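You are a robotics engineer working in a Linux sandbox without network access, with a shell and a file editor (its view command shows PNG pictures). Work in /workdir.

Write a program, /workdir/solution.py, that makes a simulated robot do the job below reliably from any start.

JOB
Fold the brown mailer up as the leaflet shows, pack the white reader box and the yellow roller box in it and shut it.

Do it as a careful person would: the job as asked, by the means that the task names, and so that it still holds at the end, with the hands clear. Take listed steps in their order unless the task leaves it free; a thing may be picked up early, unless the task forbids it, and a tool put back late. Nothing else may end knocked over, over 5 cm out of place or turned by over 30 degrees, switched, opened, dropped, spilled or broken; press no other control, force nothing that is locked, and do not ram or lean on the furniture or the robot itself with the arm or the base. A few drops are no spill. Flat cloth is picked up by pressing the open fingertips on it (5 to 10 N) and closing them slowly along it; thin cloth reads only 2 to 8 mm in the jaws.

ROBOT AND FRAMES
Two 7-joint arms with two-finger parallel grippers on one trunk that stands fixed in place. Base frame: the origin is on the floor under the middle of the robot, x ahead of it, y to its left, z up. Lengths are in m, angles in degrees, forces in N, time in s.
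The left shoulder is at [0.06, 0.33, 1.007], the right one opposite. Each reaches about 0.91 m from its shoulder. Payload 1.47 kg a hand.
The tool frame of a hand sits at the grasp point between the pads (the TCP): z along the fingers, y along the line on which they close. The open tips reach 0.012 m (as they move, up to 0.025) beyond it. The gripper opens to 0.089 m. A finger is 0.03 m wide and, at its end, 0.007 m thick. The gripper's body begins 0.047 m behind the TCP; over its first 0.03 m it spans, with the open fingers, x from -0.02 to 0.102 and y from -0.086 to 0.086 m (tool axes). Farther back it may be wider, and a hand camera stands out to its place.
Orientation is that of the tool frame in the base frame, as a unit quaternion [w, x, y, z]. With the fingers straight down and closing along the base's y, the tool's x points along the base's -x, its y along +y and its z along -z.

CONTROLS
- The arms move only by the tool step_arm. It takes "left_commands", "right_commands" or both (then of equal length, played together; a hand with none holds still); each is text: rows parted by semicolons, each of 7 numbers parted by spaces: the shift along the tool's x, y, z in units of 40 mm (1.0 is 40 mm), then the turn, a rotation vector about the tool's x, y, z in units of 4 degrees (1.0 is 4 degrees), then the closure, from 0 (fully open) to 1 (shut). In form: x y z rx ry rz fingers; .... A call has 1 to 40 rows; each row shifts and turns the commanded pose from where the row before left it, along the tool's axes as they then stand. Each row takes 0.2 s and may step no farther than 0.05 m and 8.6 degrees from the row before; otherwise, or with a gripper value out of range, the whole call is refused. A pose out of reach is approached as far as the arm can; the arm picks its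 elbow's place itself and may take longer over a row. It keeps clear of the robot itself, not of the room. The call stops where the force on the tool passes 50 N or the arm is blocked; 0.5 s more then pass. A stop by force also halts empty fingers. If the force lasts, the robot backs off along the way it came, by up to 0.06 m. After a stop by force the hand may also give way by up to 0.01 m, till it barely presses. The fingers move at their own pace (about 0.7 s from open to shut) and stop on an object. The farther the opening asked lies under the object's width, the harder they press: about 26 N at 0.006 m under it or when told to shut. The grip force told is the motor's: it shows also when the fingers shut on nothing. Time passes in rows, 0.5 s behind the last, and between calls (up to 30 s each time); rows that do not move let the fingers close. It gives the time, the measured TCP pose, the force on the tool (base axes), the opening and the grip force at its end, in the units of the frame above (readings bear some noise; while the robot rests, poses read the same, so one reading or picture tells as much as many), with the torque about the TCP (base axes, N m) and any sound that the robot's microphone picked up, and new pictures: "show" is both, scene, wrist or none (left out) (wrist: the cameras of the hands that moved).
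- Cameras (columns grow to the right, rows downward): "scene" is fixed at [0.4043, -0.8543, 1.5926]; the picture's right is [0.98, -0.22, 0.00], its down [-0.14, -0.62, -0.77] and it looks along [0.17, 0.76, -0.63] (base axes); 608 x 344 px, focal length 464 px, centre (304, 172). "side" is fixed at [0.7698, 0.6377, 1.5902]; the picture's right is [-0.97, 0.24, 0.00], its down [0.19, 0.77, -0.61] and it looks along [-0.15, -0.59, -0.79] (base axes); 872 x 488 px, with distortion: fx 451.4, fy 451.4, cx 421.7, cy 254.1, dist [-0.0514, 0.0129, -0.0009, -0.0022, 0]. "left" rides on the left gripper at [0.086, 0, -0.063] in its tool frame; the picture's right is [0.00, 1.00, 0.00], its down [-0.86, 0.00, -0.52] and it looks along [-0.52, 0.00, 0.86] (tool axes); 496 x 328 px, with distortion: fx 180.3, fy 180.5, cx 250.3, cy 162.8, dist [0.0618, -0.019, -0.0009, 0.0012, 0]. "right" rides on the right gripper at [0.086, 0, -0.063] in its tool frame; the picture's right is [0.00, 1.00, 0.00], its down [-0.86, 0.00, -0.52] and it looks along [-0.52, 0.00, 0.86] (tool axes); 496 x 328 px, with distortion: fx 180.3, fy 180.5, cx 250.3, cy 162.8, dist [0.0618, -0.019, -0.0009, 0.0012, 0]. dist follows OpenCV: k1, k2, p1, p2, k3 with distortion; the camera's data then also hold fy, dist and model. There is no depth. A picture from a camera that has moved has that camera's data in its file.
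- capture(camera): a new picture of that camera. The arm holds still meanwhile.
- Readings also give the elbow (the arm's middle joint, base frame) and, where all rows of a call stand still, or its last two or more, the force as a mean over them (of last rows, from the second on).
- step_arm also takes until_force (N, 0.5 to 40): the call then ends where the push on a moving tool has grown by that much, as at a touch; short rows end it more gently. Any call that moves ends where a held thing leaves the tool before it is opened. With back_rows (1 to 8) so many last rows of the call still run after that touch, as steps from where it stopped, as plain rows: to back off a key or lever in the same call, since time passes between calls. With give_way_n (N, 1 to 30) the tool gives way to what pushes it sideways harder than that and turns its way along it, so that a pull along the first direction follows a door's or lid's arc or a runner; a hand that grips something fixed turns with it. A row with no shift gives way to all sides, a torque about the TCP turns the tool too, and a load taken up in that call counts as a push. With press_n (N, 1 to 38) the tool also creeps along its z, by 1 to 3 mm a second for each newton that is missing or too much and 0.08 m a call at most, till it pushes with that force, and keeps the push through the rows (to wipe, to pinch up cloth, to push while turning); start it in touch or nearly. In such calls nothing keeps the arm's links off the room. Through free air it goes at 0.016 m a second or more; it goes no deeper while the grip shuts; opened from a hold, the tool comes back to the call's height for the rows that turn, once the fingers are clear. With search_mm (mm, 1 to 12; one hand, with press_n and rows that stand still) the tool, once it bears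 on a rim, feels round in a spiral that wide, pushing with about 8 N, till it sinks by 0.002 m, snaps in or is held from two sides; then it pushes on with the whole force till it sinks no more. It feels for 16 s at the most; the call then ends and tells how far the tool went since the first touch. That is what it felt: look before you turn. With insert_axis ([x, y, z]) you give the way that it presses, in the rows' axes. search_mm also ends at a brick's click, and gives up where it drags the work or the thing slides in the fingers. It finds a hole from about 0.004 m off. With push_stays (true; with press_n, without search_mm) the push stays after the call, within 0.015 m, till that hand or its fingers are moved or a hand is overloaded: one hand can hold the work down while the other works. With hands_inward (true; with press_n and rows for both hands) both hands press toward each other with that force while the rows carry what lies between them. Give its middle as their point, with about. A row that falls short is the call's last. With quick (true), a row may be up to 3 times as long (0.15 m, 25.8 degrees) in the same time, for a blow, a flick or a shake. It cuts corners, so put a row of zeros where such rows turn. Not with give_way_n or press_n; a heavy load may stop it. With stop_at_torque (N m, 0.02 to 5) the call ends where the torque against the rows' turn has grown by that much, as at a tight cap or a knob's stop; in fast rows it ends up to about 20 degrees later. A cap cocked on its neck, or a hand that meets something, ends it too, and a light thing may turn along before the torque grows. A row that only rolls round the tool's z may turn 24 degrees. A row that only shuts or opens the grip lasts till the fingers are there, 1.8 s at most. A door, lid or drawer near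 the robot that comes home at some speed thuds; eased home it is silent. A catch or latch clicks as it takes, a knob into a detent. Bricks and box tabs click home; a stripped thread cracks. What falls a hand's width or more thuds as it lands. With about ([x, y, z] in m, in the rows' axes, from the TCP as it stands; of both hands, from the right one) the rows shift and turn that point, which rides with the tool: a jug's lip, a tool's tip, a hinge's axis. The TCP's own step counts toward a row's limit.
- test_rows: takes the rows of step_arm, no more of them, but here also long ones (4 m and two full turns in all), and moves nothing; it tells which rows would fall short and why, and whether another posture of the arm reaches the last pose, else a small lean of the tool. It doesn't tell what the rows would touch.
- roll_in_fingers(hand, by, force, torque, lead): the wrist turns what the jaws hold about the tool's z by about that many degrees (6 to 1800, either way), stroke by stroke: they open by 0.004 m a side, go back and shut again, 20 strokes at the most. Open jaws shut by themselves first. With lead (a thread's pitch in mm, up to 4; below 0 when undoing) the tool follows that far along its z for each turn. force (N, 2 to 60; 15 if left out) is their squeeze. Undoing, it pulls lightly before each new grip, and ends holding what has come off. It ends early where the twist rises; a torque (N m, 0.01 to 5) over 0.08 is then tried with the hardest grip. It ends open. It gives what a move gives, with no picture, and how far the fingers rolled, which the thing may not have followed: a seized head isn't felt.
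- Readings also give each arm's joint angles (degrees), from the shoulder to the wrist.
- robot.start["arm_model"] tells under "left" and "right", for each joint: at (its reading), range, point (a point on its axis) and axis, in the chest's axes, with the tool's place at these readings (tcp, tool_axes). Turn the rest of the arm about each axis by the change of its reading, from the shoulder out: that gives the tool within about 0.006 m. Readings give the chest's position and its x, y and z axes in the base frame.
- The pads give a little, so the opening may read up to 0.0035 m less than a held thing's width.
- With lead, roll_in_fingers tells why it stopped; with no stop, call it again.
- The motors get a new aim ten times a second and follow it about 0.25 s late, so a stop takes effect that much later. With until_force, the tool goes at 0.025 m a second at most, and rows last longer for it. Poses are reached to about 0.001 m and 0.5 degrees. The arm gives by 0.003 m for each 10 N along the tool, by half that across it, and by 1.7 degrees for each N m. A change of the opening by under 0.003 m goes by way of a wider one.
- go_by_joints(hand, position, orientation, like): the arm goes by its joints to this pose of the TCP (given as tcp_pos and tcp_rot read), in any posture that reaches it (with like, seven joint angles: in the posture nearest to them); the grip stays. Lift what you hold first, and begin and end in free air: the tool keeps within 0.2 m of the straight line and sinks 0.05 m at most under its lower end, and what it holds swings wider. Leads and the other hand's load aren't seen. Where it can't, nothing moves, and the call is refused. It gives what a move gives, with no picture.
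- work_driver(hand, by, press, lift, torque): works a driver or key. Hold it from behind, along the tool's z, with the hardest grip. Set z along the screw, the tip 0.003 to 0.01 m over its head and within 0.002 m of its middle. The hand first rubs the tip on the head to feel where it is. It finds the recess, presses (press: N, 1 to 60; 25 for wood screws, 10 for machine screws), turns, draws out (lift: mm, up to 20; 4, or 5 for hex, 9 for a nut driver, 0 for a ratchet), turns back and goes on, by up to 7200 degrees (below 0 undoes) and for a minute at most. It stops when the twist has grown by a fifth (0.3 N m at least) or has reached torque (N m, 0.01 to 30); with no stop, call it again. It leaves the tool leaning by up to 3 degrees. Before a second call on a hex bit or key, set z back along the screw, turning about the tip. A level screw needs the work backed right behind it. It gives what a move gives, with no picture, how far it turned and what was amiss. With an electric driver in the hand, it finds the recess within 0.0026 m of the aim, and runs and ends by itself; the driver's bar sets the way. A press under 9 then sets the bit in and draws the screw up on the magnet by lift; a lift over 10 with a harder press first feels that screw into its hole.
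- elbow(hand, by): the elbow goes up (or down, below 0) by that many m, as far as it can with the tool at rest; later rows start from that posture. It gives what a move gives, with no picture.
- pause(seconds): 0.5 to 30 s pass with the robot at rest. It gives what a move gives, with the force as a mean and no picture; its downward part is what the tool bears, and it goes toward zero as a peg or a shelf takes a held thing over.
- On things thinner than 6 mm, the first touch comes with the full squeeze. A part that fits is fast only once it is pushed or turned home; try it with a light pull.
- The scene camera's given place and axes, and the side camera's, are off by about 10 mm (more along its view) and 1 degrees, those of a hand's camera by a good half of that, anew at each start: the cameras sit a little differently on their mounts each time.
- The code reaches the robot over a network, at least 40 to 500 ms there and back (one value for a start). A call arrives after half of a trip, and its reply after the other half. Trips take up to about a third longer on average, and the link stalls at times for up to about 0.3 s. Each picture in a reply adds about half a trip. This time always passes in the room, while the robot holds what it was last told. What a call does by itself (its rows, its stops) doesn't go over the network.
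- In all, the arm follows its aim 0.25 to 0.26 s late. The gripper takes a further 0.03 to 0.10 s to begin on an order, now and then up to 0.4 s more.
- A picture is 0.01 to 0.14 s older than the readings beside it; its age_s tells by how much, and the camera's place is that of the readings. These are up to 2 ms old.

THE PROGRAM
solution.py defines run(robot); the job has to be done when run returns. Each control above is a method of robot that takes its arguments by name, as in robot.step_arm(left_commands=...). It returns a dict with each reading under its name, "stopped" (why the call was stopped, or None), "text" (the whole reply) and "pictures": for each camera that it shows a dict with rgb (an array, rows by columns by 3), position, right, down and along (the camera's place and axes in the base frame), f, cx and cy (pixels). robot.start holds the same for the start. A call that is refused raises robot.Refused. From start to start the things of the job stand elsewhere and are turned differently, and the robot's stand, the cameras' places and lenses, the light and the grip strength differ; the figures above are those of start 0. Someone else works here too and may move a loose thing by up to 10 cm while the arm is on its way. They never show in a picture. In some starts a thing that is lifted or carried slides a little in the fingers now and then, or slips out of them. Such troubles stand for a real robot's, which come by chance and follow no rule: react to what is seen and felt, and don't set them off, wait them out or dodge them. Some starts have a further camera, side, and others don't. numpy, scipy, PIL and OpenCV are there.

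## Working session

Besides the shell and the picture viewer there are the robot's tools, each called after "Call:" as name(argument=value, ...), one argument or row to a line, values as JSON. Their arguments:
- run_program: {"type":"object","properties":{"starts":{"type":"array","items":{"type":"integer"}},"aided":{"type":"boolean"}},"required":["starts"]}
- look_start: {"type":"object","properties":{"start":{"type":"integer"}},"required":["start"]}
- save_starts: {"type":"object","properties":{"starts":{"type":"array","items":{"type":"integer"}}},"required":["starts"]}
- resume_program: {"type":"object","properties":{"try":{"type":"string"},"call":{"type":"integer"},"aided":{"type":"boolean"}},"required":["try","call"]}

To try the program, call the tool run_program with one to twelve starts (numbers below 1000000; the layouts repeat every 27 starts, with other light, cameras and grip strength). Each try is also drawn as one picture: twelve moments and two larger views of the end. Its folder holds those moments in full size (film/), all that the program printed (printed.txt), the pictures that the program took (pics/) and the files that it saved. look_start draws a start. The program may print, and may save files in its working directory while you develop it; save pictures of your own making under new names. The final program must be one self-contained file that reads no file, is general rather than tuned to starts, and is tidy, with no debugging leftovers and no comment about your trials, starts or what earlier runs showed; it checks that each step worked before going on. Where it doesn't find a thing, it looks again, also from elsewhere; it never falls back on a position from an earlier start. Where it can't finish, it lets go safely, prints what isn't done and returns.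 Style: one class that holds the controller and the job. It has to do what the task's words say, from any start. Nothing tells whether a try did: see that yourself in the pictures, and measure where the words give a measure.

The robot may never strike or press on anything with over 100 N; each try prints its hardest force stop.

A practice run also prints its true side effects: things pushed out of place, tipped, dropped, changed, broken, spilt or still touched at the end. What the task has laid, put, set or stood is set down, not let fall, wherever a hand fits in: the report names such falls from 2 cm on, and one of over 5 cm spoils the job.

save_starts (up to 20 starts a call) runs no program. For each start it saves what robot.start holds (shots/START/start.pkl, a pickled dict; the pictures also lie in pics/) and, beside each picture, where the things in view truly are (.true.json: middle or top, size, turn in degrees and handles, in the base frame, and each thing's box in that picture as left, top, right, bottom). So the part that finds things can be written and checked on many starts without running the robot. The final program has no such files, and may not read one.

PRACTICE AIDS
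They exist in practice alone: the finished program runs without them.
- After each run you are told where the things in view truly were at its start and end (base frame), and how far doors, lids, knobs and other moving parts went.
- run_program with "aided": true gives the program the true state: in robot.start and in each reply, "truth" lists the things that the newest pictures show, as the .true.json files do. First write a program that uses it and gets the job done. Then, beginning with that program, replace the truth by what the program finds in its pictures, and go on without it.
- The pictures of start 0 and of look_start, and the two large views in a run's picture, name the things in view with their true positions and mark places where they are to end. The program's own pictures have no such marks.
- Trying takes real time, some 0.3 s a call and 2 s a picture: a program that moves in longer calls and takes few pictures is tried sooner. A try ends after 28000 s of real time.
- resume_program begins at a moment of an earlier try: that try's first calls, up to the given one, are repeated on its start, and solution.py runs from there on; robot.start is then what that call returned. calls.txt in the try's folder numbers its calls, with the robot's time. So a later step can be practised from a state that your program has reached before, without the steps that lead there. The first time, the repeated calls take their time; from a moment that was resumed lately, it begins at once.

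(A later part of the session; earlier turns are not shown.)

```bash
cd /workdir && cat src/10_motion.py src/20_vision.py
```

```text
class MailerJob:
    """Controller of both arms and the steps of the job. A step that goes wrong raises RuntimeError."""

    def __init__(self, robot):
        self.robot = robot
        self.reading = robot.start
        self.arms = robot.start['arm_model']
        self.chest = np.array(robot.start['chest position']) * 1000
        self.aim = {side: self.pose(side) for side in HAND}
        self.unsure = {side: False for side in HAND}
        self.closure = {side: 0.0 for side in HAND}
        self.mount = {hand: np.zeros(6) for hand in HAND.values()}
        self.holds = {side: None for side in HAND}
        self.clicks = 0
        self.angle = {name: 0.0 for name in PANELS}
        self.boxes = {name: None for name in GOODS}
        self.blocked = self.reserved = np.zeros(self.bench_grid(5).shape[:2], bool)
        self.set_frame((450, 0), -90)

    # ---------------------------------------------------------------- frames and readings

    def set_frame(self, middle, yaw):
        self.origin = np.array([middle[0], middle[1], BENCH])
        self.yaw = yaw
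        self.axes = yawed(yaw)

    def pose(self, side):
        w, x, y, z = self.reading[HAND[side] + '_tcp_rot']
        return np.array(self.reading[HAND[side] + '_tcp_pos']) * 1000, Rotation.from_quat([x, y, z, w]).as_matrix()

    def opening(self, side):
        return self.reading[HAND[side] + '_opening'] * 1000

    def force(self, side):
        return self.axes.T @ self.reading[HAND[side] + '_force']

    def tip(self, side, offset=(0, 0, 0)):
        """Measured place of the fingertips in the mailer's frame."""
        position, axes = self.pose(side)
        reach = tip_reach(closure_for(self.opening(side)))
        return self.axes.T @ (position + axes @ (np.array(offset) + [0, 0, reach]) - self.origin)

    def at(self, point, axes, closure=1, offset=(0, 0, 0), side=RIGHT):
        """Waypoint that puts the fingertips, plus an offset in tool axes, at a point of the mailer's frame.

        With side LEFT everything is mirrored, so that one description serves both halves."""
        mirror, flip = np.diag([side, 1, 1]), np.diag([1, side, 1])
        axes = self.axes @ mirror @ axes @ flip
        reach = flip @ offset + [0, 0, tip_reach(closure)]
        return self.origin + self.axes @ mirror @ point - axes @ reach, axes, closure

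    def here(self, side, shift=(0, 0, 0), closure=None):
        """The hand's present aim, shifted in the mailer's frame."""
        position, axes = self.aim[side]
        return position + self.axes @ shift, axes, self.closure[side] if closure is None else closure

    def shifted(self, waypoint, shift):
        return waypoint[0] + self.axes @ shift, waypoint[1], waypoint[2]

    def turned(self, waypoint, point, axis, angle):
        """The waypoint turned about a line of the mailer's frame."""
        turn = rotation(self.axes @ axis, angle)
        pivot = self.origin + self.axes @ point
        return pivot + turn @ (waypoint[0] - pivot), turn @ waypoint[1], waypoint[2]

    # ---------------------------------------------------------------- arm model

    def chain(self, side, joints):
        """TCP, tool axes, and a point and the direction of each joint's axis."""
        arm = self.arms[HAND[side]]
        turn, shift, points, directions = np.eye(3), np.zeros(3), [], []
        for point, axis, rest, joint in zip(arm['point'], arm['axis'], arm['at'], joints):
            point, axis = np.array(point) * 1000 + self.chest, np.array(axis) / np.linalg.norm(axis)
            points.append(turn @ point + shift)
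            directions.append(turn @ axis)
            step = rotation(axis, joint - rest)
            shift, turn = shift + turn @ (point - step @ point), turn @ step
        tcp = turn @ (np.array(arm['tcp']) * 1000 + self.chest) + shift
        return tcp, turn @ np.array(arm['tool_axes']).T, np.array(points), np.array(directions)

    def shoulder(self, side):
        return np.array(self.arms[HAND[side]]['point'][0]) * 1000 + self.chest

    def posture(self, side, waypoint):
        """Joint angles for a waypoint with the elbow up and the wrist bent down, and by how much they miss it."""
        arm = self.arms[HAND[side]]
        low, high = np.array(arm['range']).T + [[3], [-3]]
        low[5] = 0
        toward = waypoint[0] - self.shoulder(side)
        bearing = np.sign(arm['axis'][0][2]) * np.degrees(np.arctan2(toward[1], toward[0]))
        best = None
        for roll in (0, -115, 115):
            joints = np.array([bearing, 25, 0, 90, 0, 55, roll], float)
            for step in range(30):
                tcp, axes, points, directions = self.chain(side, joints)
                error = np.r_[waypoint[0] - tcp, 200 * Rotation.from_matrix(waypoint[1] @ axes.T).as_rotvec()]
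                jacobian = np.vstack([np.cross(directions, tcp - points).T, 200 * directions.T])
                jacobian[:, 2] = 0
                change = np.degrees(np.linalg.solve(jacobian.T @ jacobian + 100 * np.eye(7), jacobian.T @ error))
                joints = np.clip(joints + change * min(1, 25 / (np.abs(change).max() + 1e-9)), low, high)
                if np.abs(change).max() < 0.02:
                    break
            miss = np.linalg.norm(error)
            if best is None or miss < best[1]:
                best = joints, miss
            if miss < 0.5:
                break
        return best

    # ---------------------------------------------------------------- motion

    def note(self, reading):
        self.reading = reading
        self.clicks += sum(line.count('click') for line in reading['text'].split('\n') if line.startswith('heard'))

    def rows(self, paths):
        """Rows of step_arm that take the hands through their waypoints in step."""
        rows = {side: [] for side in paths}
        now = {side: self.aim[side] for side in paths}
        for index in range(max(map(len, paths.values()))):
            goal = {side: path[min(index, len(path) - 1)] for side, path in paths.items()}
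            shift = {side: goal[side][0] - now[side][0] for side in paths}
            turn = {side: Rotation.from_matrix(now[side][1].T @ goal[side][1]).as_rotvec(degrees=True)
                    for side in paths}
            count = 1
            for side in paths:
                rolls = np.linalg.norm(turn[side][:2]) < 1e-4 and np.linalg.norm(shift[side]) < 1e-4
                need = max(np.linalg.norm(shift[side]) / 40, np.linalg.norm(turn[side]) / (23.5 if rolls else 8.5))
                count = max(count, int(np.ceil(need - 1e-6)))
            for side in paths:
                axes = now[side][1]
                for _ in range(count):
                    row = [*(axes.T @ shift[side] / count / 40), *(turn[side] / count / 4), goal[side][2]]
                    rows[side].append(' '.join('%.5f' % number for number in row))
                    axes = axes @ Rotation.from_rotvec(turn[side] / count, degrees=True).as_matrix()
            now = goal
        return rows

    def move(self, paths, **options):
        """Run each hand through its list of waypoints."""
        rows = self.rows(paths)
        short = False
        for first in range(0, len(next(iter(rows.values()))), 40):
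            commands = {HAND[side] + '_commands': ';'.join(lines[first:first + 40]) for side, lines in rows.items()}
            self.note(self.robot.step_arm(**commands, **options))
            short = short or 'out of reach' in self.reading['text']
            if self.reading['stopped']:
                break
        stopped = self.reading['stopped']
        for side, path in paths.items():
            position, axes = self.pose(side)
            push = np.array(self.reading[HAND[side] + '_force'])
            self.closure[side] = path[-1][2]
            if stopped or short or 'press_n' in options:
                self.aim[side], self.unsure[side] = (position - push / ARM_STIFFNESS, axes), True
            elif self.unsure[side] and np.linalg.norm(push) < 2:
                self.aim[side], self.unsure[side] = (position, axes), False
            else:
                self.aim[side] = path[-1][:2]
        if stopped and 'held thing left' in stopped:
            self.move({side: self.rest_of(side, path) for side, path in paths.items()}, **options)
        elif stopped and 'until_force' not in options:
            raise RuntimeError('the arm was stopped: ' + stopped)

    def rest_of(self, side, path):
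        """The part of a path that lies ahead of the hand."""
        distances = [np.linalg.norm(waypoint[0] - self.aim[side][0]) for waypoint in path]
        return path[int(np.argmin(distances)):]

    def swing(self, side, waypoint):
        """Go to a waypoint in free air by the joints, which also unwinds the wrist."""
        x, y, z, w = Rotation.from_matrix(waypoint[1]).as_quat()
        try:
            self.note(self.robot.go_by_joints(hand=HAND[side], position=(waypoint[0] / 1000).tolist(),
                                              orientation=[float(w), float(x), float(y), float(z)],
                                              like=self.posture(side, waypoint)[0].tolist()))
        except self.robot.Refused as refusal:
            raise RuntimeError('the %s arm found no way: %s' % (HAND[side], refusal))
        self.aim[side], self.unsure[side] = self.pose(side), False
        if self.reading['stopped']:
            raise RuntimeError('the arm was stopped: ' + self.reading['stopped'])

    def push(self, side, newtons, direction, waypoints, **options):
        """Creep in a direction of the mailer's frame till the hand pushes with that force."""
        axis = self.aim[side][1].T @ self.axes @ direction
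        self.move({side: waypoints}, press_n=newtons, insert_axis=axis.tolist(), **options)

    def press(self, side, newtons, rows=6, want=None):
        """Press down and stay so. A pressing arm also shoves away from its shoulder, which is made up for.

        With want, the sideways force on the hand is then trimmed to that."""
        outward = (self.axes.T @ (self.aim[side][0] - self.shoulder(side)))[:2]
        trim = np.r_[-0.22 * newtons * outward / np.linalg.norm(outward), 0]
        if want is not None:
            trim[:2] -= 0.5 * np.array(want)
        shares = np.interp(range(rows), [1, rows - 3], [0, 1])
        self.push(side, newtons, (0, 0, -1), [self.here(side, trim * share) for share in shares], push_stays=True)
        for _ in range(0 if want is None else 2):
            excess = self.force(side)[:2] - want
            if np.linalg.norm(excess) < 5:
                break
            self.push(side, newtons, (0, 0, -1), [self.here(side, np.r_[0.45 * excess, 0])] * 3, push_stays=True)

    def settle(self, side, height, offset=(0, 0, 0)):
        """Bring the fingertips to a height more exactly than a plain move does."""
        for _ in range(3):
            error = height - self.tip(side, offset)[2]
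            if abs(error) < 0.25:
                break
            self.move({side: [self.here(side, (0, 0, error))]})

    # ---------------------------------------------------------------- pictures

    def view(self, camera, picture):
        """A picture with its camera's data, sorted by colour into card, bench and the rest."""
        red, green, blue = cv2.split(cv2.GaussianBlur(picture['rgb'].astype(np.float32), (0, 0), 0.6))
        light = red + green + blue + 15
        warmth, greenness = (red - blue) / light, (green - (red + blue) / 2) / light
        card = (warmth > 0.06) & (warmth < 0.32) & (np.abs(greenness) < 0.045)
        hue = (blue - green) / np.maximum(green - red, 1)
        bench = (green - red > 0.06 * light) & (np.abs(hue - 0.2) < 0.7) & (light > 100)
        bench &= np.abs(hue - np.median(np.r_[hue[bench], 0.2])) < 0.12 + 0.03 * light / np.maximum(green - red, 1)
        window = np.ones((5, 5), np.uint8)
        return dict(
            camera=camera, rgb=picture['rgb'], card=card, bench=bench, dark=light < 130,
            white=(np.abs(warmth) < 0.06) & (np.abs(greenness) < 0.03) & (light > 220),
            yellow=(warmth > 0.12) & (greenness > 0.045),
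            level=red - blue - (cv2.dilate(red - blue, window) + cv2.erode(red - blue, window)) / 2,
            position=np.array(picture['position']) * 1000,
            axes=np.column_stack([picture['right'], picture['down'], picture['along']]),
            focal=np.array([picture['f'], picture.get('fy', picture['f'])]),
            centre=np.array([picture['cx'], picture['cy']]), dist=picture.get('dist', np.zeros(5)))

    def shots(self, *sides):
        """New views from the cameras of these hands."""
        return [self.view(HAND[side], self.robot.capture(camera=HAND[side])['pictures'][HAND[side]])
                for side in sides]

    def project(self, view, points, mount=None):
        """Pixels of points of the robot's frame, allowing for how the camera really sits on its mount."""
        mount = self.mount[view['camera']] if mount is None else mount
        local = ((points - view['position']) @ view['axes'] - mount[:3])
        local = local @ Rotation.from_rotvec(mount[3:], degrees=True).as_matrix()
        flat = local[..., :2] / np.maximum(local[..., 2:], np.linalg.norm(local[..., :2], axis=-1)[..., None] / 1.9)
        x, y = flat[..., 0], flat[..., 1]
        k1, k2, p1, p2, k3 = view['dist']
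        square = x * x + y * y
        radial = 1 + square * (k1 + square * (k2 + square * k3))
        bent = np.stack([x * radial + 2 * p1 * x * y + p2 * (square + 2 * x * x),
                         y * radial + 2 * p2 * x * y + p1 * (square + 2 * y * y)], -1)
        return bent * view['focal'] + view['centre']

    @staticmethod
    def sample(image, pixels, outside=0.0):
        pixels = np.asarray(pixels, np.float32)
        table = pixels.reshape(len(pixels), -1, 2)
        values = cv2.remap(image.astype(np.float32), table[..., 0], table[..., 1], cv2.INTER_LINEAR,
                           borderMode=cv2.BORDER_CONSTANT, borderValue=outside)
        return values.reshape(pixels.shape[:-1])

    # ---------------------------------------------------------------- the card model

    def state(self):
        return dict(self.angle, x=self.origin[0], y=self.origin[1], yaw=self.yaw)

    def adopt(self, state):
        self.angle = {name: float(state[name]) for name in PANELS}
        self.set_frame((state['x'], state['y']), state['yaw'])

    @staticmethod
    def placed(state):
        """For each panel, the turn and the shift that take it from the flat blank into the robot's frame."""
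        frames = {'base': (yawed(state['yaw']), np.array([state['x'], state['y'], BENCH]))}
        for name, (parent, crease, (out_u, out_v), _) in PANELS.items():
            if parent:
                turn, shift = frames[parent]
                fold, pivot = rotation((out_v, -out_u, 0), state[name]), np.array([*crease, CARD / 2])
                frames[name] = turn @ fold, shift + turn @ (pivot - fold @ pivot)
        return frames

    def rims(self, state):
        """Points along the rims of all panels, the rims' directions, and the panels' normals."""
        frames = self.placed(state)
        parts = [(RIMS[name][0] @ turn.T + shift, RIMS[name][1] @ turn.T,
                  np.broadcast_to(turn[:, 2], RIMS[name][0].shape)) for name, (turn, shift) in frames.items()]
        return [np.vstack(part) for part in zip(*parts)]

    def silhouette(self, view, state, swell=1):
        points, _, normals = self.rims(state)
        mask = np.zeros(view['card'].shape, np.uint8)
        ends = np.cumsum([len(RIMS[name][0]) for name in PANELS])[:-1]
        for face in (-CARD / 2, CARD / 2):
            for outline in np.split(self.project(view, points + face * normals), ends):
                cv2.fillPoly(mask, [np.int32(np.round(outline * 8))], 1, shift=3)
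        return cv2.dilate(mask, np.ones((swell, swell), np.uint8))

    def overlap(self, views, state):
        """How much card, less how much bench, the model covers."""
        total = 0
        for view in views:
            mask = self.silhouette(view, state) > 0
            total += 1.2 * view['card'][mask].sum() - 0.8 * view['bench'][mask].sum() - 0.2 * mask.sum()
        return total

    def match_outline(self, view, state, reach):
        """Pair points of the model's outline with the nearest border of the card in a view.

        Gives the points' numbers, faces, outward directions, partners and weights, and how many showed at all."""
        points, tangents, normals = self.rims(state)
        pixels = self.project(view, points)
        along = self.project(view, points + tangents) - pixels
        scale = np.linalg.norm(along, axis=1) + 1e-9
        outward = np.c_[along[:, 1], -along[:, 0]] / scale[:, None]
        lift = ((self.project(view, points + normals * CARD / 2) - pixels) * outward).sum(1)
        steps = np.abs(lift)[:, None, None] + np.array([1.6, 3.2])[:, None]
        mask = self.silhouette(view, state)
        ahead, behind = (self.sample(mask, pixels[:, None] + way * steps * outward[:, None], 0.5).mean(1)
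                         for way in (1, -1))
        index = np.flatnonzero((np.minimum(ahead, behind) < 0.05) & (np.maximum(ahead, behind) > 0.95))
        if not len(index):
            return None
        way = np.sign(behind - ahead)[index]
        outward, face = outward[index] * way[:, None], np.sign(lift[index] * way) * CARD / 2
        pixels = pixels[index] + outward * np.abs(lift[index])[:, None]

        limit = np.maximum(reach * view['focal'][0] / np.linalg.norm(points[index] - view['position'], axis=1), 2)
        span = np.ceil(min(limit.max(), 25)) + 2
        offsets = np.arange(-span, span + 0.1, 0.5)
        probes = pixels[:, None] + offsets[:, None] * outward[:, None]
        level, card, bench, dark = (self.sample(view[name], probes, outside) for name, outside in
                                    (('level', 0), ('card', 0), ('bench', 0), ('dark', 1)))
        before, after = level[:, 4:-5], level[:, 5:-4]
        border = (before > 0) & (after <= 0) & (card[:, :-9] > 0.5) & (card[:, 9:] < 0.5)
        weight = border * np.where(bench[:, 9:] > 0.5, 1.0, np.where(dark[:, 9:] > 0.3, 0.0, 0.25))
        place = offsets[4:-5] + 0.5 * before / np.where(border, before - after, 1)
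        merit = weight * np.maximum(1 - 0.8 * np.abs(place) / limit[:, None], 0) * (np.abs(place) < limit[:, None])
        best = np.arange(len(index)), merit.argmax(1)
        hit = merit[best] > 0
        middle = len(offsets) // 2
        showing = ((card + bench)[:, [middle - 5, middle + 5]] > 0.5).all(1) | hit
        partners = pixels + place[best][:, None] * outward
        weight = weight[best] * np.minimum(4 * scale[index], 2) / 2
        return index[hit], face[hit], outward[hit], partners[hit], weight[hit], showing.sum()

    def fit(self, views, state, spread, calibrate=False, reaches=(12, 8, 5, 3, 2, 2), prior=None):
        """Refine the values named in spread, which says how far off each may be, till the outlines agree.

        Gives the new state, the share of the visible outline that agrees, and what doubt remains in each value."""
        state, prior, names = dict(state), prior or state, list(spread)
        cameras = sorted({view['camera'] for view in views}) if calibrate else []
        sigma = np.r_[list(spread.values()), [6, 6, 6, 0.7, 0.7, 0.7] * len(cameras)]
        for reach in reaches:
            offset = np.concatenate([[state[name] - prior[name] for name in names]]
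                                    + [self.mount[camera] for camera in cameras])
            normal, gradient = np.diag(sigma ** -2.0), -offset / sigma ** 2
            models = [self.rims(state)] + [self.rims(dict(state, **{name: state[name] + 0.1})) for name in names]
            agreeing, showing = 0, 1
            for view in views:
                pairs = self.match_outline(view, state, reach)
                if pairs is None or not len(pairs[0]):
                    continue
                index, face, outward, partners, weight, shown = pairs
                points = [model[0][index] + face[:, None] * model[2][index] for model in models]
                pixels = self.project(view, points[0])
                moved = [self.project(view, other) for other in points[1:]]
                for camera in cameras:
                    moved += [self.project(view, points[0], self.mount[camera] + step)
                              if camera == view['camera'] else pixels for step in 0.1 * np.eye(6)]
                jacobian = ((np.array(moved) - pixels) * outward).sum(2).T / 0.1
                error = ((partners - pixels) * outward).sum(1)
                pixel = np.linalg.norm(points[0] - view['position'], axis=1) / view['focal'][0]
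                noise = np.hypot(0.5, 0.5 / pixel)
                weight = weight / (1 + (error / (noise * reach / 2)) ** 2) / noise ** 2 / 6
                normal = normal + jacobian.T @ (jacobian * weight[:, None])
                gradient = gradient + jacobian.T @ (weight * error)
                agreeing, showing = agreeing + (np.abs(error) < 2.5 * noise).sum(), showing + shown
            change = np.linalg.solve(normal, gradient)
            for name, step in zip(names, change):
                state[name] += step
            for camera, step in zip(cameras, change[len(names):].reshape(-1, 6)):
                self.mount[camera] = self.mount[camera] + step
        return state, agreeing / showing, dict(zip(names, np.sqrt(np.diag(np.linalg.inv(normal)))))

    def find_blank(self, views):
        """Place and yaw at which the flat blank's shape best matches the card seen on the bench."""
        grid = self.bench_grid(6, CARD)
        evidence = sum(self.sample(view['card'] * 1.0 - view['bench'], self.project(view, grid)) for view in views)
        evidence = np.pad(np.clip(evidence, -1, 1), 50).astype(np.float32)
        best = (0, None)
        for yaw in range(-180, 180, 4):
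            shape = np.zeros((101, 101), np.uint8)
            for panel in PANELS.values():
                corners = np.array(panel[3]) @ yawed(yaw)[:2, :2].T / 6 + 50
                cv2.fillPoly(shape, [np.int32(np.round(corners[:, ::-1]))], 1)
            template = 2.0 * shape - cv2.dilate(shape, np.ones((7, 7), np.uint8))
            score = cv2.matchTemplate(evidence, template.astype(np.float32), cv2.TM_CCORR) / shape.sum()
            cell = np.unravel_index(score.argmax(), score.shape)
            if score[cell] > best[0]:
                best = score[cell], dict({name: 0.0 for name in PANELS}, x=grid[cell][0], y=grid[cell][1], yaw=yaw)
        return best[1] if best[0] > 0.75 else None

    @staticmethod
    def bench_grid(cell, height=0.0):
        x, y = np.meshgrid(np.arange(*AREA[0], cell), np.arange(*AREA[1], cell), indexing='ij')
        return np.stack([x, y, np.full(x.shape, BENCH + height)], -1)
```

```bash
cd /workdir && cat src/30_search.py src/40_slide.py src/90_run.py
```

```text
    def climb(self, views, state):
        """Shift and turn the model for as long as it covers more card, in ever smaller steps."""
        best = self.overlap(views, state)
        for step in (48, 24, 12, 6):
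            for _ in range(8):
                trials = [dict(state, x=state['x'] + step * x, y=state['y'] + step * y, yaw=state['yaw'] + step * yaw / 4)
                          for x, y, yaw in np.vstack([np.eye(3), -np.eye(3)])]
                scores = [self.overlap(views, trial) for trial in trials]
                if max(scores) <= best:
                    break
                best, state = max(scores), trials[int(np.argmax(scores))]
        return state

    def look(self, *folded):
        """Find the mailer again from where the hands are, and measure the named panels. Tells whether it has moved."""
        views, expected = self.shots(RIGHT, LEFT), self.state()
        spread = {name: 8 if name in folded else 2 for name in PANELS if name != 'base'}
        spread.update(x=8, y=8, yaw=3)
        for search in (False, True):
            state = self.climb(views, expected) if search else expected
            for name in folded:
                state = max((dict(state, **{name: angle}) for angle in np.arange(0, 121, 6)),
                            key=lambda trial: self.overlap(views, trial) - 4 * abs(trial[name] - expected[name]))
            state, quality, _ = self.fit(views, state, spread)
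            if quality > 0.8:
                break
        if quality < 0.6:
            raise RuntimeError('the mailer does not look as it should')
        self.adopt(state)
        shift = np.hypot(state['x'] - expected['x'], state['y'] - expected['y'])
        return shift > 5 or abs(state['yaw'] - expected['yaw']) > 2.5

    def check(self, **least):
        """Measure panels, named with underscores, and make sure that each is folded at least so far."""
        least = {name.replace('_', ' '): angle for name, angle in least.items()}
        self.look(*least)
        for name, angle in least.items():
            if self.angle[name] < angle:
                raise RuntimeError('the %s stands at only %.0f degrees' % (name, self.angle[name]))

    def survey(self):
        """Look at the bench from four sides. Finds the flat blank, and by it how the cameras sit on their mounts."""
        for middle, rise in (((450, 0), 0), ((480, 0), 50), ((450, 120), 30), ((450, -120), 30)):
            self.set_frame(middle, -90)
            views = []
            for u, v, z, camera in ((170, 20, 300, -90), (170, 120, 300, -180), (130, 60, 250, 90), (110, 60, 190, 0)):
                stations = {side: self.at((u, v, z + rise), downward(camera), side=side) for side in HAND}
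                if views:
                    self.move({side: [station] for side, station in stations.items()})
                else:
                    for side, station in stations.items():
                        self.swing(side, station)
                views += self.shots(RIGHT, LEFT)
            self.mount = {hand: np.zeros(6) for hand in HAND.values()}
            state = self.find_blank(views)
            if state:
                state, quality, _ = self.fit(views, state, dict(x=30, y=30, yaw=10), True, (20, 14, 10, 6, 4, 3, 2, 2))
                if quality > 0.88:
                    self.adopt(state)
                    return views
        raise RuntimeError('no flat blank is in sight')

    def clear_ground(self, views, grid):
        """Where some view shows bench or mailer, so that nothing stands there."""
        return np.max([self.sample(view['bench'] | view['card'] & (self.silhouette(view, self.state(), 5) > 0),
                                   self.project(view, grid)) for view in views], 0)

    def find_box(self, name, views):
        """Middle, yaw and size, as it lies, of one of the things to pack, or None."""
        colour, share, (length, width, height), _ = GOODS[name]
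        best = (1.6, None)
        for size, handicap in (((length, width, height), 0), ((length, height, width), 0.1)):
            grid = self.bench_grid(2, size[2] / 2)
            clear = self.clear_ground(views, grid)
            own, seen = np.sum([[self.sample(mask, self.project(view, grid)) for mask in (view[colour], ~view['dark'])]
                                for view in views], 0)
            own /= np.maximum(seen, 0.5)
            for yaw in range(0, 180, 5):
                core, near, far = (self.rectangle(np.array(size[:2]) + margin, yaw) for margin in (0, 4, 20))
                core, ring = core / core.sum(), (far - near) / (far - near).sum()
                score = cv2.filter2D(clear, -1, ring - core) + np.minimum(cv2.filter2D(own, -1, core) / share, 1)
                cell = np.unravel_index(score.argmax(), score.shape)
                if score[cell] - handicap > best[0]:
                    best = score[cell] - handicap, dict(middle=grid[cell], yaw=yaw, size=size, score=score[cell])
        return best[1]

    @staticmethod
    def rectangle(size, yaw):
        """A turned rectangle on a grid of 2 mm."""
        cells = np.moveaxis(np.mgrid[-60:61:2, -60:61:2], 0, -1) @ yawed(yaw)[:2, :2]
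        return np.clip((size / 2 - np.abs(cells)) / 2 + 0.5, 0, 1).prod(-1).astype(np.float32)

    # ---------------------------------------------------------------- placing the blank

    def map_bench(self, views):
        """Cells of 5 mm on which something stands, and the x of the bench's front edge."""
        grid = self.bench_grid(5)
        clear = ndimage.binary_closing(self.clear_ground(views, grid) > 0.5, np.ones((2, 2)))
        labels, _ = ndimage.label(clear)
        clear = labels == np.argmax(np.bincount(labels[clear]))
        edge = np.median(grid[clear.argmax(0), 0, 0][np.abs(grid[0, :, 1]) < 400])
        return ~clear & (grid[..., 0] > edge + 15), edge

    @staticmethod
    def footprint(yaw, extra=()):
        """Cells of 5 mm that the turned blank covers, with further outlines."""
        shape = np.zeros((131, 131), np.uint8)
        for outline in [panel[3] for panel in PANELS.values()] + list(extra):
            corners = np.array(outline) @ yawed(yaw)[:2, :2].T / 5 + 65
            cv2.fillPoly(shape, [np.int32(np.round(corners[:, ::-1]))], 1)
        return shape.astype(np.float32)

    def plan_route(self, blocked, edge):
        """Poses along which the blank slides, clear of other things, to where both arms can fold it."""
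        yaws = self.yaw - wrap(self.yaw + 90, 4) + np.arange(0, 360, 4)
        near = cv2.GaussianBlur(blocked.astype(np.float32), (0, 0), 1.2)
        crowding, cramped = (np.array([cv2.filter2D(near, -1, self.footprint(yaw, extra))[::2, ::2] for yaw in yaws])
                             for extra in ((), ELBOW_ROOM))
        yaw, x, y = np.meshgrid(yaws, np.arange(*AREA[0], 10), np.arange(*AREA[1], 10), indexing='ij')
        nearest_notch = x - NOTCH[1] * sind(yaw) - NOTCH[0] * np.abs(cosd(yaw))
        toll = 1 + crowding + (np.maximum(edge + 70 - x, 0) + np.maximum(320 - nearest_notch, 0)) / 4
        awkward = (30 * np.maximum(np.abs(wrap(yaw + 90 - y / 12)) - 2, 0) + 15 * np.abs(wrap(yaw + 90))
                   + 5 * np.maximum(np.abs(y) - 40, 0) + 8 * np.maximum(np.abs(x - 480) - 20, 0))
        nodes = np.arange(toll.size).reshape(toll.shape)
        links = [(nodes, np.roll(nodes, 1, 0)), (nodes[:, 1:], nodes[:, :-1]), (nodes[..., 1:], nodes[..., :-1])]
        first, second = (np.concatenate([link[end].ravel() for link in links]) for end in (0, 1))
        graph = sparse.coo_matrix((2 * (toll.flat[first] + toll.flat[second]), (first, second)), (toll.size,) * 2)
        start = np.argmin(np.hypot(x - self.origin[0], y - self.origin[1]) + np.abs(wrap(yaw - self.yaw)))
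        spent, before = dijkstra(graph, directed=False, indices=start, return_predecessors=True)
        path = [np.argmin(spent + (awkward + 25 * cramped + 80 * toll).ravel())]
        while path[0] != start:
            path.insert(0, before[path[0]])
        route = np.c_[x.flat[path], y.flat[path], np.unwrap(yaw.flat[path], period=360)].astype(float)
        route[:, 2] += self.yaw - route[0, 2] - wrap(self.yaw - route[0, 2])
        route[0] = *self.origin[:2], self.yaw
        return ndimage.gaussian_filter1d(np.pad(route, ((2, 2), (0, 0)), 'edge'), 1, 0, mode='nearest')

    def swept(self, route):
        """Cells of 5 mm that the blank passes over on a route, and that the hands need at its end."""
        area = np.zeros(self.bench_grid(5).shape[:2], np.float32)
        for index, (x, y, yaw) in enumerate(route):
            shape = self.footprint(yaw, ELBOW_ROOM if index == len(route) - 1 else ())
            shift = np.array([[1, 0, (y - AREA[1][0]) / 5 - 65], [0, 1, (x - AREA[0][0]) / 5 - 65]])
            area = np.maximum(area, cv2.warpAffine(shape, shift, area.shape[::-1]))
        return area > 0.5

    def covered(self, box, margin):
        """Cells of 5 mm within a margin of a box."""
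        local = (self.bench_grid(5) - box['middle']) @ yawed(box['yaw'])
        return (np.abs(local[..., :2]) < np.array(box['size'][:2]) / 2 + margin).all(-1)

    def in_notch(self, pose, notch, camera, out=0, z=0.4):
        """Waypoint with the shut fingers in the notch between an ear and a wing, for the blank at a pose."""
        present = self.origin[:2], self.yaw
        self.set_frame(pose[:2], pose[2])
        waypoint = self.at((NOTCH[0] + out, NOTCH[1] + out / 3, z), downward(camera), side=notch)
        self.set_frame(*present)
        return waypoint

    def wrist_roll(self, side, waypoint):
        """Bearing of the hand's camera from the way out from its shoulder; the wrist ends near 175 either way."""
        outward, camera = waypoint[0] - self.shoulder(side), waypoint[1][:, 0]
        return wrap(np.degrees(np.arctan2(camera[1], camera[0]) - np.arctan2(outward[1], outward[0])))

    def slide(self, route):
        """Set a finger into the notch on each side of the blank and carry it along a route between them."""
        facing = RIGHT if sind(np.mean(route[:, 2])) < 0 else LEFT
        grips = {}
        for side in HAND:
            rolls = [abs(self.wrist_roll(side, self.in_notch(pose, side * facing, 0))) for pose in route]
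            grips[side] = side * facing, 0 if max(rolls) < 160 else 180
            self.swing(side, self.in_notch(route[0], *grips[side], 40, 160))
        self.move({side: [self.in_notch(route[0], *grip, 9, 110)] for side, grip in grips.items()})
        if self.look():
            raise RuntimeError('the blank has been moved')
        self.move({side: [self.in_notch(route[0], *grip, 9, z) for z in (70, 35, 15, 6, 1.5)]
                   for side, grip in grips.items()})
        for side in HAND:
            self.settle(side, 0.4)
            if self.tip(side)[2] > 1.5:
                raise RuntimeError('the %s finger missed its notch' % HAND[side])
        self.move({side: [self.in_notch(pose, *grip) for pose in route] for side, grip in grips.items()})
        self.move({side: [self.in_notch(route[-1], *grip, out, z) for out, z in ((8, 1), (9, 20), (9, 110), (40, 160))]
                   for side, grip in grips.items()})
        self.set_frame(route[-1][:2], route[-1][2])
        if self.look():
            raise RuntimeError('the blank did not follow the fingers')

    def place_blank(self):
        """Bring the blank square in front of the robot, after taking the things to pack out of its way."""
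        views = self.survey()
        blocked, edge = self.map_bench(views)
        self.boxes = {name: self.find_box(name, views) for name in GOODS}
        found = {name: box for name, box in self.boxes.items() if box}
        fixed = blocked.copy()
        for box in found.values():
            fixed &= ~self.covered(box, 12)
        route = self.plan_route(np.maximum(fixed, 0.15 * blocked), edge)
        self.blocked, self.reserved = fixed, self.swept(route) | (self.bench_grid(5)[..., 0] < edge)
        for name, box in found.items():
            if (self.reserved & self.covered(box, 2)).any():
                self.set_aside(name, *self.pick_up(name))
        if np.abs((route[-1] - route[0]) / (12, 12, 3)).max() > 1:
            turned_about = np.flatnonzero(np.diff(sind(route[:, 2]) < 0))
            cut = turned_about[-1] + 1 if len(turned_about) else 0
            for leg in (route[:cut + 1], route[cut:]):
                if len(leg) > 1:
                    self.slide(leg)

    # ---------------------------------------------------------------- the job

    def stages(self):
        return [
            ('place the blank', self.place_blank),
            ('fold up the front wall', self.fold_front_wall),
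            ('fold up the back wall', self.fold_back_wall),
            ('fold in the right ears', self.fold_ears, RIGHT),
            ('fold in the left ears', self.fold_ears, LEFT),
            ('raise the left side flap', self.raise_side, LEFT),
            ('raise the right side flap', self.raise_side, RIGHT),
            ('stand the walls upright', self.square_walls),
            ('roll in the right wall', self.roll_right_side),
            ('roll in the left wall', self.roll_left_side),
            *(('pack the ' + name, self.pack, name) for name in GOODS),
            ('fold the tuck flap', self.fold_tuck_flap),
            ('fold the right wing', self.fold_wing, RIGHT),
            ('fold the left wing', self.fold_wing, LEFT),
            ('shut the lid', self.shut_lid),
        ]

    def let_go(self):
        """Take both hands off the work and up to their stations."""
        for side in sorted(HAND, key=lambda side: self.holds[side] is not None):
            try:
                self.release(side)
            except (RuntimeError, self.robot.Refused) as trouble:
                print('While letting go:', trouble)

    def attempt(self, what, stage, *arguments):
        """Carry out a stage; after a mishap let go and begin it again. Tells whether it has worked."""
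        for _ in range(3):
            try:
                stage(*arguments)
                return True
            except (RuntimeError, self.robot.Refused) as trouble:
                print('Trying to %s: %s' % (what, trouble))
                self.let_go()
        return False

    def run(self):
        stages = self.stages()
        for index, stage in enumerate(stages):
            if not self.attempt(*stage):
                print('Not done:', ', '.join(stage[0] for stage in stages[index:]))
                return
        print('The mailer is folded, packed and shut.')


def run(robot):
    MailerJob(robot).run()
```

```bash
cd /workdir && cat src/50_fold.py
```

```text
    # ---------------------------------------------------------------- taking and giving up holds

    def bearing(self, side):
        """Bearing of the hand's camera in the mailer's frame, mirrored for the left hand."""
        u, v, _ = self.axes.T @ self.aim[side][1][:, 0]
        return np.degrees(np.arctan2(v, side * u))

    def station(self, side, camera, out=200):
        """Waypoint high up beside the mailer, from where the hand sees it. The camera cannot face its own shoulder."""
        if -125 < camera < -20:
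            camera = -125 if camera < -65 else -20
        return self.at((out, -30, 210), downward(camera), self.closure[side], side=side)

    def park(self, side, out=200):
        self.move({side: [self.station(side, self.bearing(side), out)]})

    def ready(self, side, camera):
        """Go to the station with the camera on a bearing."""
        if np.linalg.norm(self.aim[side][0] - self.station(side, camera)[0]) > 80:
            self.park(side)
        self.swing(side, self.station(side, camera))

    def release(self, side):
        """Stop pressing, open the jaws a little, back out along the fingers and go to the station."""
        position, axes = self.pose(side)
        gripping = self.reading[HAND[side] + '_grip_force'] > 5 and self.opening(side) > 1.2
        closure = max(closure_for(self.opening(side) + 28), 0) if gripping else self.closure[side]
        if position[2] < BENCH + 200:
            self.move({side: [(position, axes, self.closure[side])] + [(position, axes, closure)] * 2
                       + [(position - 85 * axes[:, 2], axes, closure)]})
        self.holds[side] = None
        self.park(side)

    def hold_flat(self, point, axes, closure, newtons, want):
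        """Pin the card to the bench with both fingertips of the left hand."""
        height = 6.5 + 15 * abs(axes[2, 0]) + (JAWS * (1 - closure) / 2 + 4.6) * abs(axes[2, 1])
        self.move({LEFT: [self.at((*point, height + rise), axes, closure) for rise in (60, 40, 25, 12, 5, 0)]})
        self.press(LEFT, newtons, 8, want)
        self.holds[LEFT] = 'flat'

    def on_front_wall(self, side, radius, closure, angle=75):
        return self.at((50, -WALL_V - radius * cosd(angle), HINGE_Z + radius * sind(angle)),
                       downward(0, 90 - angle, -90), closure, side=side)

    def hold_front_wall(self, side, newtons):
        """Grip the raised front wall from above, and press the mailer down by it."""
        if self.holds[side] != 'front wall':
            self.ready(side, 0)
            self.look()
            angle = np.clip(self.angle['front wall'], 60, 90)
            self.move({side: [self.on_front_wall(side, radius, 0.55, angle) for radius in (120, 90, 60, 40, 18)]
                       + [self.on_front_wall(side, 18, closure) for closure in (0.8, 1, 1)]})
            if not 1.2 < self.opening(side) < 6:
                raise RuntimeError('the %s hand missed the front wall' % HAND[side])
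            self.holds[side], self.angle['front wall'] = 'front wall', 75
        if newtons:
            self.press(side, newtons)

    def hold_side_wall(self, side):
        """Grip a finished side wall from above, and press the mailer down by it."""
        if self.holds[side] != 'side wall':
            self.ready(side, -90)
            self.look()
            self.move({side: [self.at((RIM_U, -22 - 0.3 * (z - 42), z), downward(-90, 18, -90), closure, side=side)
                              for z, closure in ((110, 0.7), (80, 0.7), (60, 0.7), (42, 0.7), (42, 1), (42, 1))]})
            if not 6 < self.opening(side) < 14:
                raise RuntimeError('the %s hand missed the side wall' % HAND[side])
            self.press(side, 18)
            self.holds[side] = 'side wall'

    # ---------------------------------------------------------------- front and back wall

    def at_edge(self, u, v, z):
        """Waypoint with the narrow side of the right fingertips toward the front edge."""
        return self.at((u, v, z), downward(90, 1, 90), 1, NARROW)

    def take_edge(self, u, newtons):
        """Push against the blank's front edge, so hard that friction will lift it. Gives the edge's v."""
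        self.move({RIGHT: [self.at_edge(u, v, z) for v, z in ((-130, 60), (-128, 15), (-125, 6), (-122, 1.2))]})
        self.settle(RIGHT, 0.4, NARROW)
        self.push(RIGHT, newtons, (0, 1, 0), [self.here(RIGHT)] * 7)
        edge = self.tip(RIGHT, NARROW)[1]
        if abs(edge + 117) > 6:
            raise RuntimeError('the finger missed the front edge')
        return max(edge, -118)

    def lifting(self, u, crease, angle, radius):
        out, height = swung(angle, radius)
        return self.at_edge(u, crease - out, height)

    def start_back_crease(self):
        """Pin the back wall and swing all that lies before it up and down again, which leaves the lid raised."""
        self.hold_flat((-15, 92), downward(90, 15, 90), 0, 30, (0, 3))
        if self.look():
            raise RuntimeError('the blank has been moved')
        radius = WALL_V - self.take_edge(30, 10)
        self.move({RIGHT: [self.lifting(30, WALL_V, angle, radius - np.interp(angle, [0, 10, 35, 45, 65], [5, 5.5, 6, 8, 22]))
                           for angle in range(2, 66, 3)]
                   + [self.lifting(30, WALL_V, angle, radius + slack)
                      for angle, slack in ((55, -20), (45, -20), (35, 5), (28, 30))]})
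        self.move({LEFT: [self.here(LEFT, (0, 0, 45))]})
        self.angle['back wall'] = 25

    def fold_front_wall(self):
        """Lift the front wall by its edge, then get under it and bend it far over, so that it stays up."""
        self.ready(LEFT, 90)
        self.ready(RIGHT, 90)
        self.move({LEFT: [self.at((-15, 24, 130), downward(90, 15, 90), 0)],
                   RIGHT: [self.at((60, -130, 130), downward(90))]})
        if self.look() and self.angle['back wall'] < 12:
            self.place_blank()
            return self.fold_front_wall()
        if self.angle['back wall'] < 18:
            self.start_back_crease()
        self.hold_flat((-15, 24), downward(90, 20, 90), 0, 30, (0, 3))
        self.check(back_wall=18)
        if self.angle['front wall'] < 20:
            radius = -WALL_V - self.take_edge(35, 12)
            self.move({RIGHT: [self.lifting(35, -WALL_V, angle, radius - 6 + angle / 35) for angle in range(4, 57, 4)]
                       + [self.lifting(35, -WALL_V, 56, 70)]})

        def behind(angle, radius, u=80, lean=None):
            out, height = swung(angle, radius)
            lean = lean or np.interp(angle, [115, 150], [35, 17])
            return self.at((u, -WALL_V - out, height), downward(90, lean, -90), 1, NARROW)

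        self.move({RIGHT: [behind(30, 82, 50, 15), behind(15, 76)] + [behind(angle, 52) for angle in (*range(20, 141, 10), 149)]
                   + [behind(angle, 54) for angle in range(135, 70, -15)] + [behind(75, 92)]})
        self.angle['front wall'] = 75
        self.park(RIGHT)
        self.release(LEFT)
        self.check(front_wall=62)

    def fold_back_wall(self):
        """Pin the left side flap, reach under the raised lid and bend the back wall far over with it."""
        low, high = sideways((0.77, 0, 0.64), (-1, 0, 0)), sideways((0.88, 0.15, 0.45), (-0.3, 0, 1))

        def behind(angle, radius, u, axes):
            out, height = swung(angle, radius)
            return self.at(touching((u, WALL_V + out, height), (0, -sind(angle), cosd(angle)), axes)
                           + CARD / 2 * np.array([0, -sind(angle), cosd(angle)]), axes)

        def over(angle):
            axes = blend(high, downward(180, 28, 45), np.interp(angle, [95, 135], [0, 1]))
            return behind(angle, np.interp(angle, [75, 95, 115, 135, 145], [180, 150, 100, 60, 52]), 62, axes)

        self.ready(LEFT, 0)
        self.ready(RIGHT, 150)
        self.look('back wall')
        self.hold_flat((-205, 0), downward(180, 5, 180), 0.2, 25, (0, 0))
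        self.move({RIGHT: [self.at((190, 228, 130), low)]})
        self.look()
        start = np.clip(self.angle['back wall'], 20, 60)
        self.move({RIGHT: [self.at((u, 228, z), low) for u, z in ((150, 90), (115, 50), (100, 34), (76, 33))]
                   + [behind(angle, 182, 66, blend(low, high, min((angle - 18) / 24, 1))) for angle in range(25, 66, 10)]
                   + [over(angle) for angle in (*range(75, 136, 10), 140, 145, 149, *range(145, 64, -10))]
                   + [self.at((200, 130, 170), high)]})
        self.angle['back wall'] = 71
        self.move({RIGHT: [self.station(RIGHT, 180, 230)]})
        self.release(LEFT)
        self.check(back_wall=60)

    # ---------------------------------------------------------------- ears

    def fold_ear(self, side, end):
        """Sweep an ear of the back wall (end 1) or the front wall (end -1) far in."""
        height = 20 if end > 0 else 16

        def axes(angle):
            if end < 0:
                return downward(0, 12, 0)
            return downward(np.interp(angle, [0, 120], [0, -25]), np.interp(angle, [45, 135], [30, 15]),
                            np.interp(angle, [60, 150], [0, -70]))

        def behind(angle, shift=(0, 0, 0), lean=None):
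            radius = np.interp(angle, [0, 60, 100], [52, 45, 38] if end > 0 else [46, 40, 36])
            lean = lean or (np.interp(angle, [0, 90, 150], [0, 8, 20]) if end > 0 else 15)
            wall = WALL_V + height * sind(lean) / cosd(lean)
            point = EAR_U + radius * cosd(angle), end * (wall - radius * sind(angle)), height
            return self.at(touching(point, (-sind(angle), -end * cosd(angle), 0), axes(angle)) + shift,
                           axes(angle), side=side)

        room = 14 if end > 0 else -30
        self.move({side: [behind(0, (u, room, z), 15) for u, z in ((60, 90), (25, 45), (0, 0))]
                   + [behind(angle) for angle in (*range(0, 136, 15), 152, 130, 110, 90, 70)]
                   + [behind(70, (45, -5 * end, 70))]})

    def fold_ears(self, side):
        if self.holds[side]:
            self.release(side)
        self.ready(side, 0)
        self.hold_front_wall(-side, 15)
        self.look()
        names = HAND[side] + ' front ear', HAND[side] + ' back ear'
        for name, end in zip(names, (-1, 1)):
            if self.angle[name] < 62:
                self.fold_ear(side, end)
                self.angle[name] = 76
        self.park(side)
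        self.check(**{name: 62 for name in names}, back_wall=52)

    # ---------------------------------------------------------------- side walls

    def under_flap(self, side, v, point, lean=35, camera=180, depth=14):
        """Waypoint that sets the fingers' side, so far up from their tips, against a point given by u and z."""
        u, z = point + heading(-lean) * (15 * abs(cosd(camera)) + 11.5 * abs(sind(camera)))
        return self.at((u, v, z), downward(camera, lean, 0), 1, (0, 0, -depth), side)

    @staticmethod
    def flap_end(angle, tilt=0):
        """u and z of the end of a straight side flap, with the mailer tipped up on that side by the tilt."""
        return np.array([-SIDE_U, HINGE_Z]) + 2 * SIDE_U * heading(tilt) + STRIP * heading(tilt + angle)

    def raise_side(self, side):
        """Tip the mailer by its front wall, get a finger under a side flap and bend it up, so that it stays raised."""
        def under(point, lean=35, depth=14):
            return self.under_flap(side, -10, point, lean, 180, depth)

        def lifting(angle):
            return under(self.flap_end(angle), np.interp(angle, [40, 85], [35, 0]), np.interp(angle, [50, 80], [14, 22]))

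        def tipped(tilt):
            return self.turned(self.on_front_wall(-side, 18, 1), (-side * SIDE_U, 0, 0), (0, -side, 0), tilt)

        if self.holds[side]:
            self.release(side)
        self.ready(side, 180)
        self.hold_front_wall(-side, 0)
        self.move({side: [under(np.array([245, 120]))]})
        self.look()
        self.move({-side: [tipped(tilt) for tilt in np.linspace(0, 9, 6)]})
        self.move({side: [under(self.flap_end(0, 9) + gap, depth=28) for gap in ((20, 10), (10, -3), (0, 0))]})
        shares = np.linspace(0.1, 1, 10)
        self.move({side: [under(self.flap_end(40 * share, 9 * (1 - share)), depth=28 - 14 * share) for share in shares],
                   -side: [tipped(9 * (1 - share)) for share in shares]})
        self.move({side: [lifting(angle) for angle in (*range(45, 96, 5), *range(85, 34, -10))]
                   + [under(self.flap_end(35) + (35, 10)), under(np.array([245, 170]))]})
        name = HAND[side] + ' outer wall'
        self.angle[name] = 42
        self.check(**{name: 28})

    def at_ears(self, side, u, v, z, closure):
        return self.at((u, v, z), downward(-90, 9, -90), closure, side=side)

    def leave_ears(self, side):
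        u, v, z = self.tip(side) * (side, 1, 1)
        self.move({side: [self.at_ears(side, u, v, z + 1, 1)] + [
            self.at_ears(side, u, v, z, closure)
            for u, z, closure in ((u, z + 2, 0.9), (94, 20, 0.85), (99, 40, 0.75), (100, 110, 0.75))]})
        self.holds[side] = None

    def square_walls(self):
        """Pinch both right ears and drag them down, which pulls the walls upright; then the left ears keep them so."""
        self.ready(RIGHT, -90)
        self.hold_front_wall(LEFT, 0)
        self.move({RIGHT: [self.at_ears(RIGHT, 125, -30, 150, 0.7), self.at_ears(RIGHT, 100, 6.5, 110, 0.7)],
                   LEFT: [self.on_front_wall(LEFT, 18, 1, angle) for angle in (80, 85, 91)]})
        self.press(LEFT, 10, 5)
        self.angle['front wall'] = 91
        self.look()
        self.move({RIGHT: [self.at_ears(RIGHT, u, 6.5, z, closure) for u, z, closure in (
            (100, 90, 0.7), (100, 60, 0.7), (100, 35, 0.7), (98, 31, 0.8), (95, 31, 0.9), (93, 31, 1), (92, 31, 1))]})
        if not 1.2 < self.opening(RIGHT) < 7:
            raise RuntimeError('the right hand missed the ears')
        self.press(RIGHT, 38, 14)
        for _ in range(2):
            if self.tip(RIGHT)[2] > 7:
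                self.push(RIGHT, 38, (0, 0, -1), [self.here(RIGHT)] * 8, push_stays=True)
        u, v, z = self.tip(RIGHT)
        self.move({RIGHT: [self.at_ears(RIGHT, u, v, z, 1), self.at_ears(RIGHT, u, v, z + 3.5, 1)]})
        self.settle(RIGHT, z + 3.5)
        self.angle.update({'back wall': 89, 'right front ear': 90, 'right back ear': 90, 'right outer wall': 30})
        self.release(LEFT)
        self.hold_ears(LEFT)
        self.leave_ears(RIGHT)
        self.park(RIGHT)
        self.angle.update({'right front ear': 80, 'right back ear': 80})
        self.check(back_wall=85, front_wall=85)

    def hold_ears(self, side):
        """Press on the base between the tips of two ears and pinch them, so that both walls stay as they stand."""
        self.ready(side, -90)
        self.move({side: [self.at_ears(side, 110, -50, 140, 0.7), self.at_ears(side, 98, 1, 110, 0.7)]})
        self.look()
        self.move({side: [self.at_ears(side, u, 1, z, closure) for u, z, closure in (
            (98, 90, 0.7), (98, 60, 0.7), (98, 30, 0.7), (95, 24, 0.8), (91, 18, 0.9), (91, 8, 0.9))]})
        self.press(side, 20)
        self.push(side, 22, (0, 0, -1), [self.here(side, closure=1)] * 3, push_stays=True)
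        if not 1.2 < self.opening(side) < 7 or self.tip(side)[2] > 9:
            raise RuntimeError('the %s hand missed the ears' % HAND[side])
        self.holds[side] = 'ears'
        self.angle.update({HAND[side] + ' front ear': 93, HAND[side] + ' back ear': 93, HAND[side] + ' outer wall': 30})

    def roll_side(self, side):
        """Stand a side flap up, roll it over the ears between the open jaws and push its tabs into their slots."""
        def astride(point, width, gap, depth=0.0):
            return self.at((point[0], -30, point[1]), downward(-90), closure_for(width), (0, width / 2 + gap, -depth), side)

        def bending(angle, radius, width, gap, depth=0.0):
            point = np.array([SIDE_U, HINGE_Z + OUTER]) + radius * heading(90 + angle) + 1.25 * heading(angle)
            return astride(point, width, gap, depth)

        def folding(angle, radius):
            point = np.array([SIDE_U - TOP, HINGE_Z + OUTER]) + radius * heading(90 + angle) + 1.25 * heading(angle)
            return astride(point, 100 - point[0], 0)

        def closing(width, z):
            return self.at((100.5 - width / 2, -30, z), downward(-90), closure_for(width), side=side)

        self.ready(side, 180)
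        self.move({side: [self.under_flap(side, -30, np.array([245, 150]))]})
        self.look(HAND[side] + ' outer wall')
        self.move({side: [self.under_flap(side, -30, self.flap_end(25) + (25, 15))] + [
            self.under_flap(side, -30, self.flap_end(angle), np.interp(angle, [40, 80], [35, 0]),
                            np.interp(angle, [60, 90], [180, 270]), np.interp(angle, [50, 80], [14, 22]))
            for angle in range(25, 91, 5)]})
        self.move({side: [bending(angle, 47, 0, 11.5, 7.5) for angle in range(5, 46, 5)]
                   + [bending(45 + 4.5 * step, 44 + step / 2, 6.5 * step, 6) for step in range(1, 11)]})
        self.clicks = 0
        self.move({side: [folding(angle, radius) for angle, radius in ((100, 48), (110, 48), (120, 48), (130, 50), (140, 50))]
                   + [closing(width, z) for width, z in ((42, 20), (38, 11), (31, 10), (26, 11), (21, 13), (17, 15),
                                                         (13, 17), (10, 19))]})
        self.angle.update({HAND[side] + ' ' + name: angle for name, angle in (
            ('outer wall', 90), ('wall top', 85), ('inner wall', 95), ('front ear', 90), ('back ear', 90))})
        self.latch(side)

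    def latch(self, side):
        """Drag the rolled wall down between the jaws, and press on its top, till both tabs have clicked."""
        def above(z, closure):
            return self.at((RIM_U, -30, z), downward(-90), closure, side=side)

        for _ in range(3):
            self.move({side: [above(20, 1)] * 2})
            if not 6 < self.opening(side) < 13:
                raise RuntimeError('the %s wall is not rolled in' % HAND[side])
            self.press(side, 34, 10)
            self.move({side: [above(20, 1), above(20, 0.75), above(20, 0.75), above(75, 0.75)]})
            if self.clicks < 2:
                self.move({side: [above(75, 1)] * 2 + [above(RIM_Z + 3, 1)]})
                self.press(side, 25)
                self.move({side: [above(75, 1)]})
            if self.clicks >= 2:
                self.move({side: [self.here(side, (0, -10, 50))]})
                return self.park(side)
            self.move({side: [above(75, 0.7)] * 2 + [above(45, 0.7), above(20, 0.7)]})
        raise RuntimeError('the tabs of the %s wall did not click' % HAND[side])

    def roll_right_side(self):
        if self.holds[LEFT] != 'ears':
            self.hold_ears(LEFT)
        self.roll_side(RIGHT)

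    def roll_left_side(self):
        self.hold_side_wall(RIGHT)
        if self.holds[LEFT]:
            self.leave_ears(LEFT)
        self.roll_side(LEFT)
        self.release(RIGHT)
```

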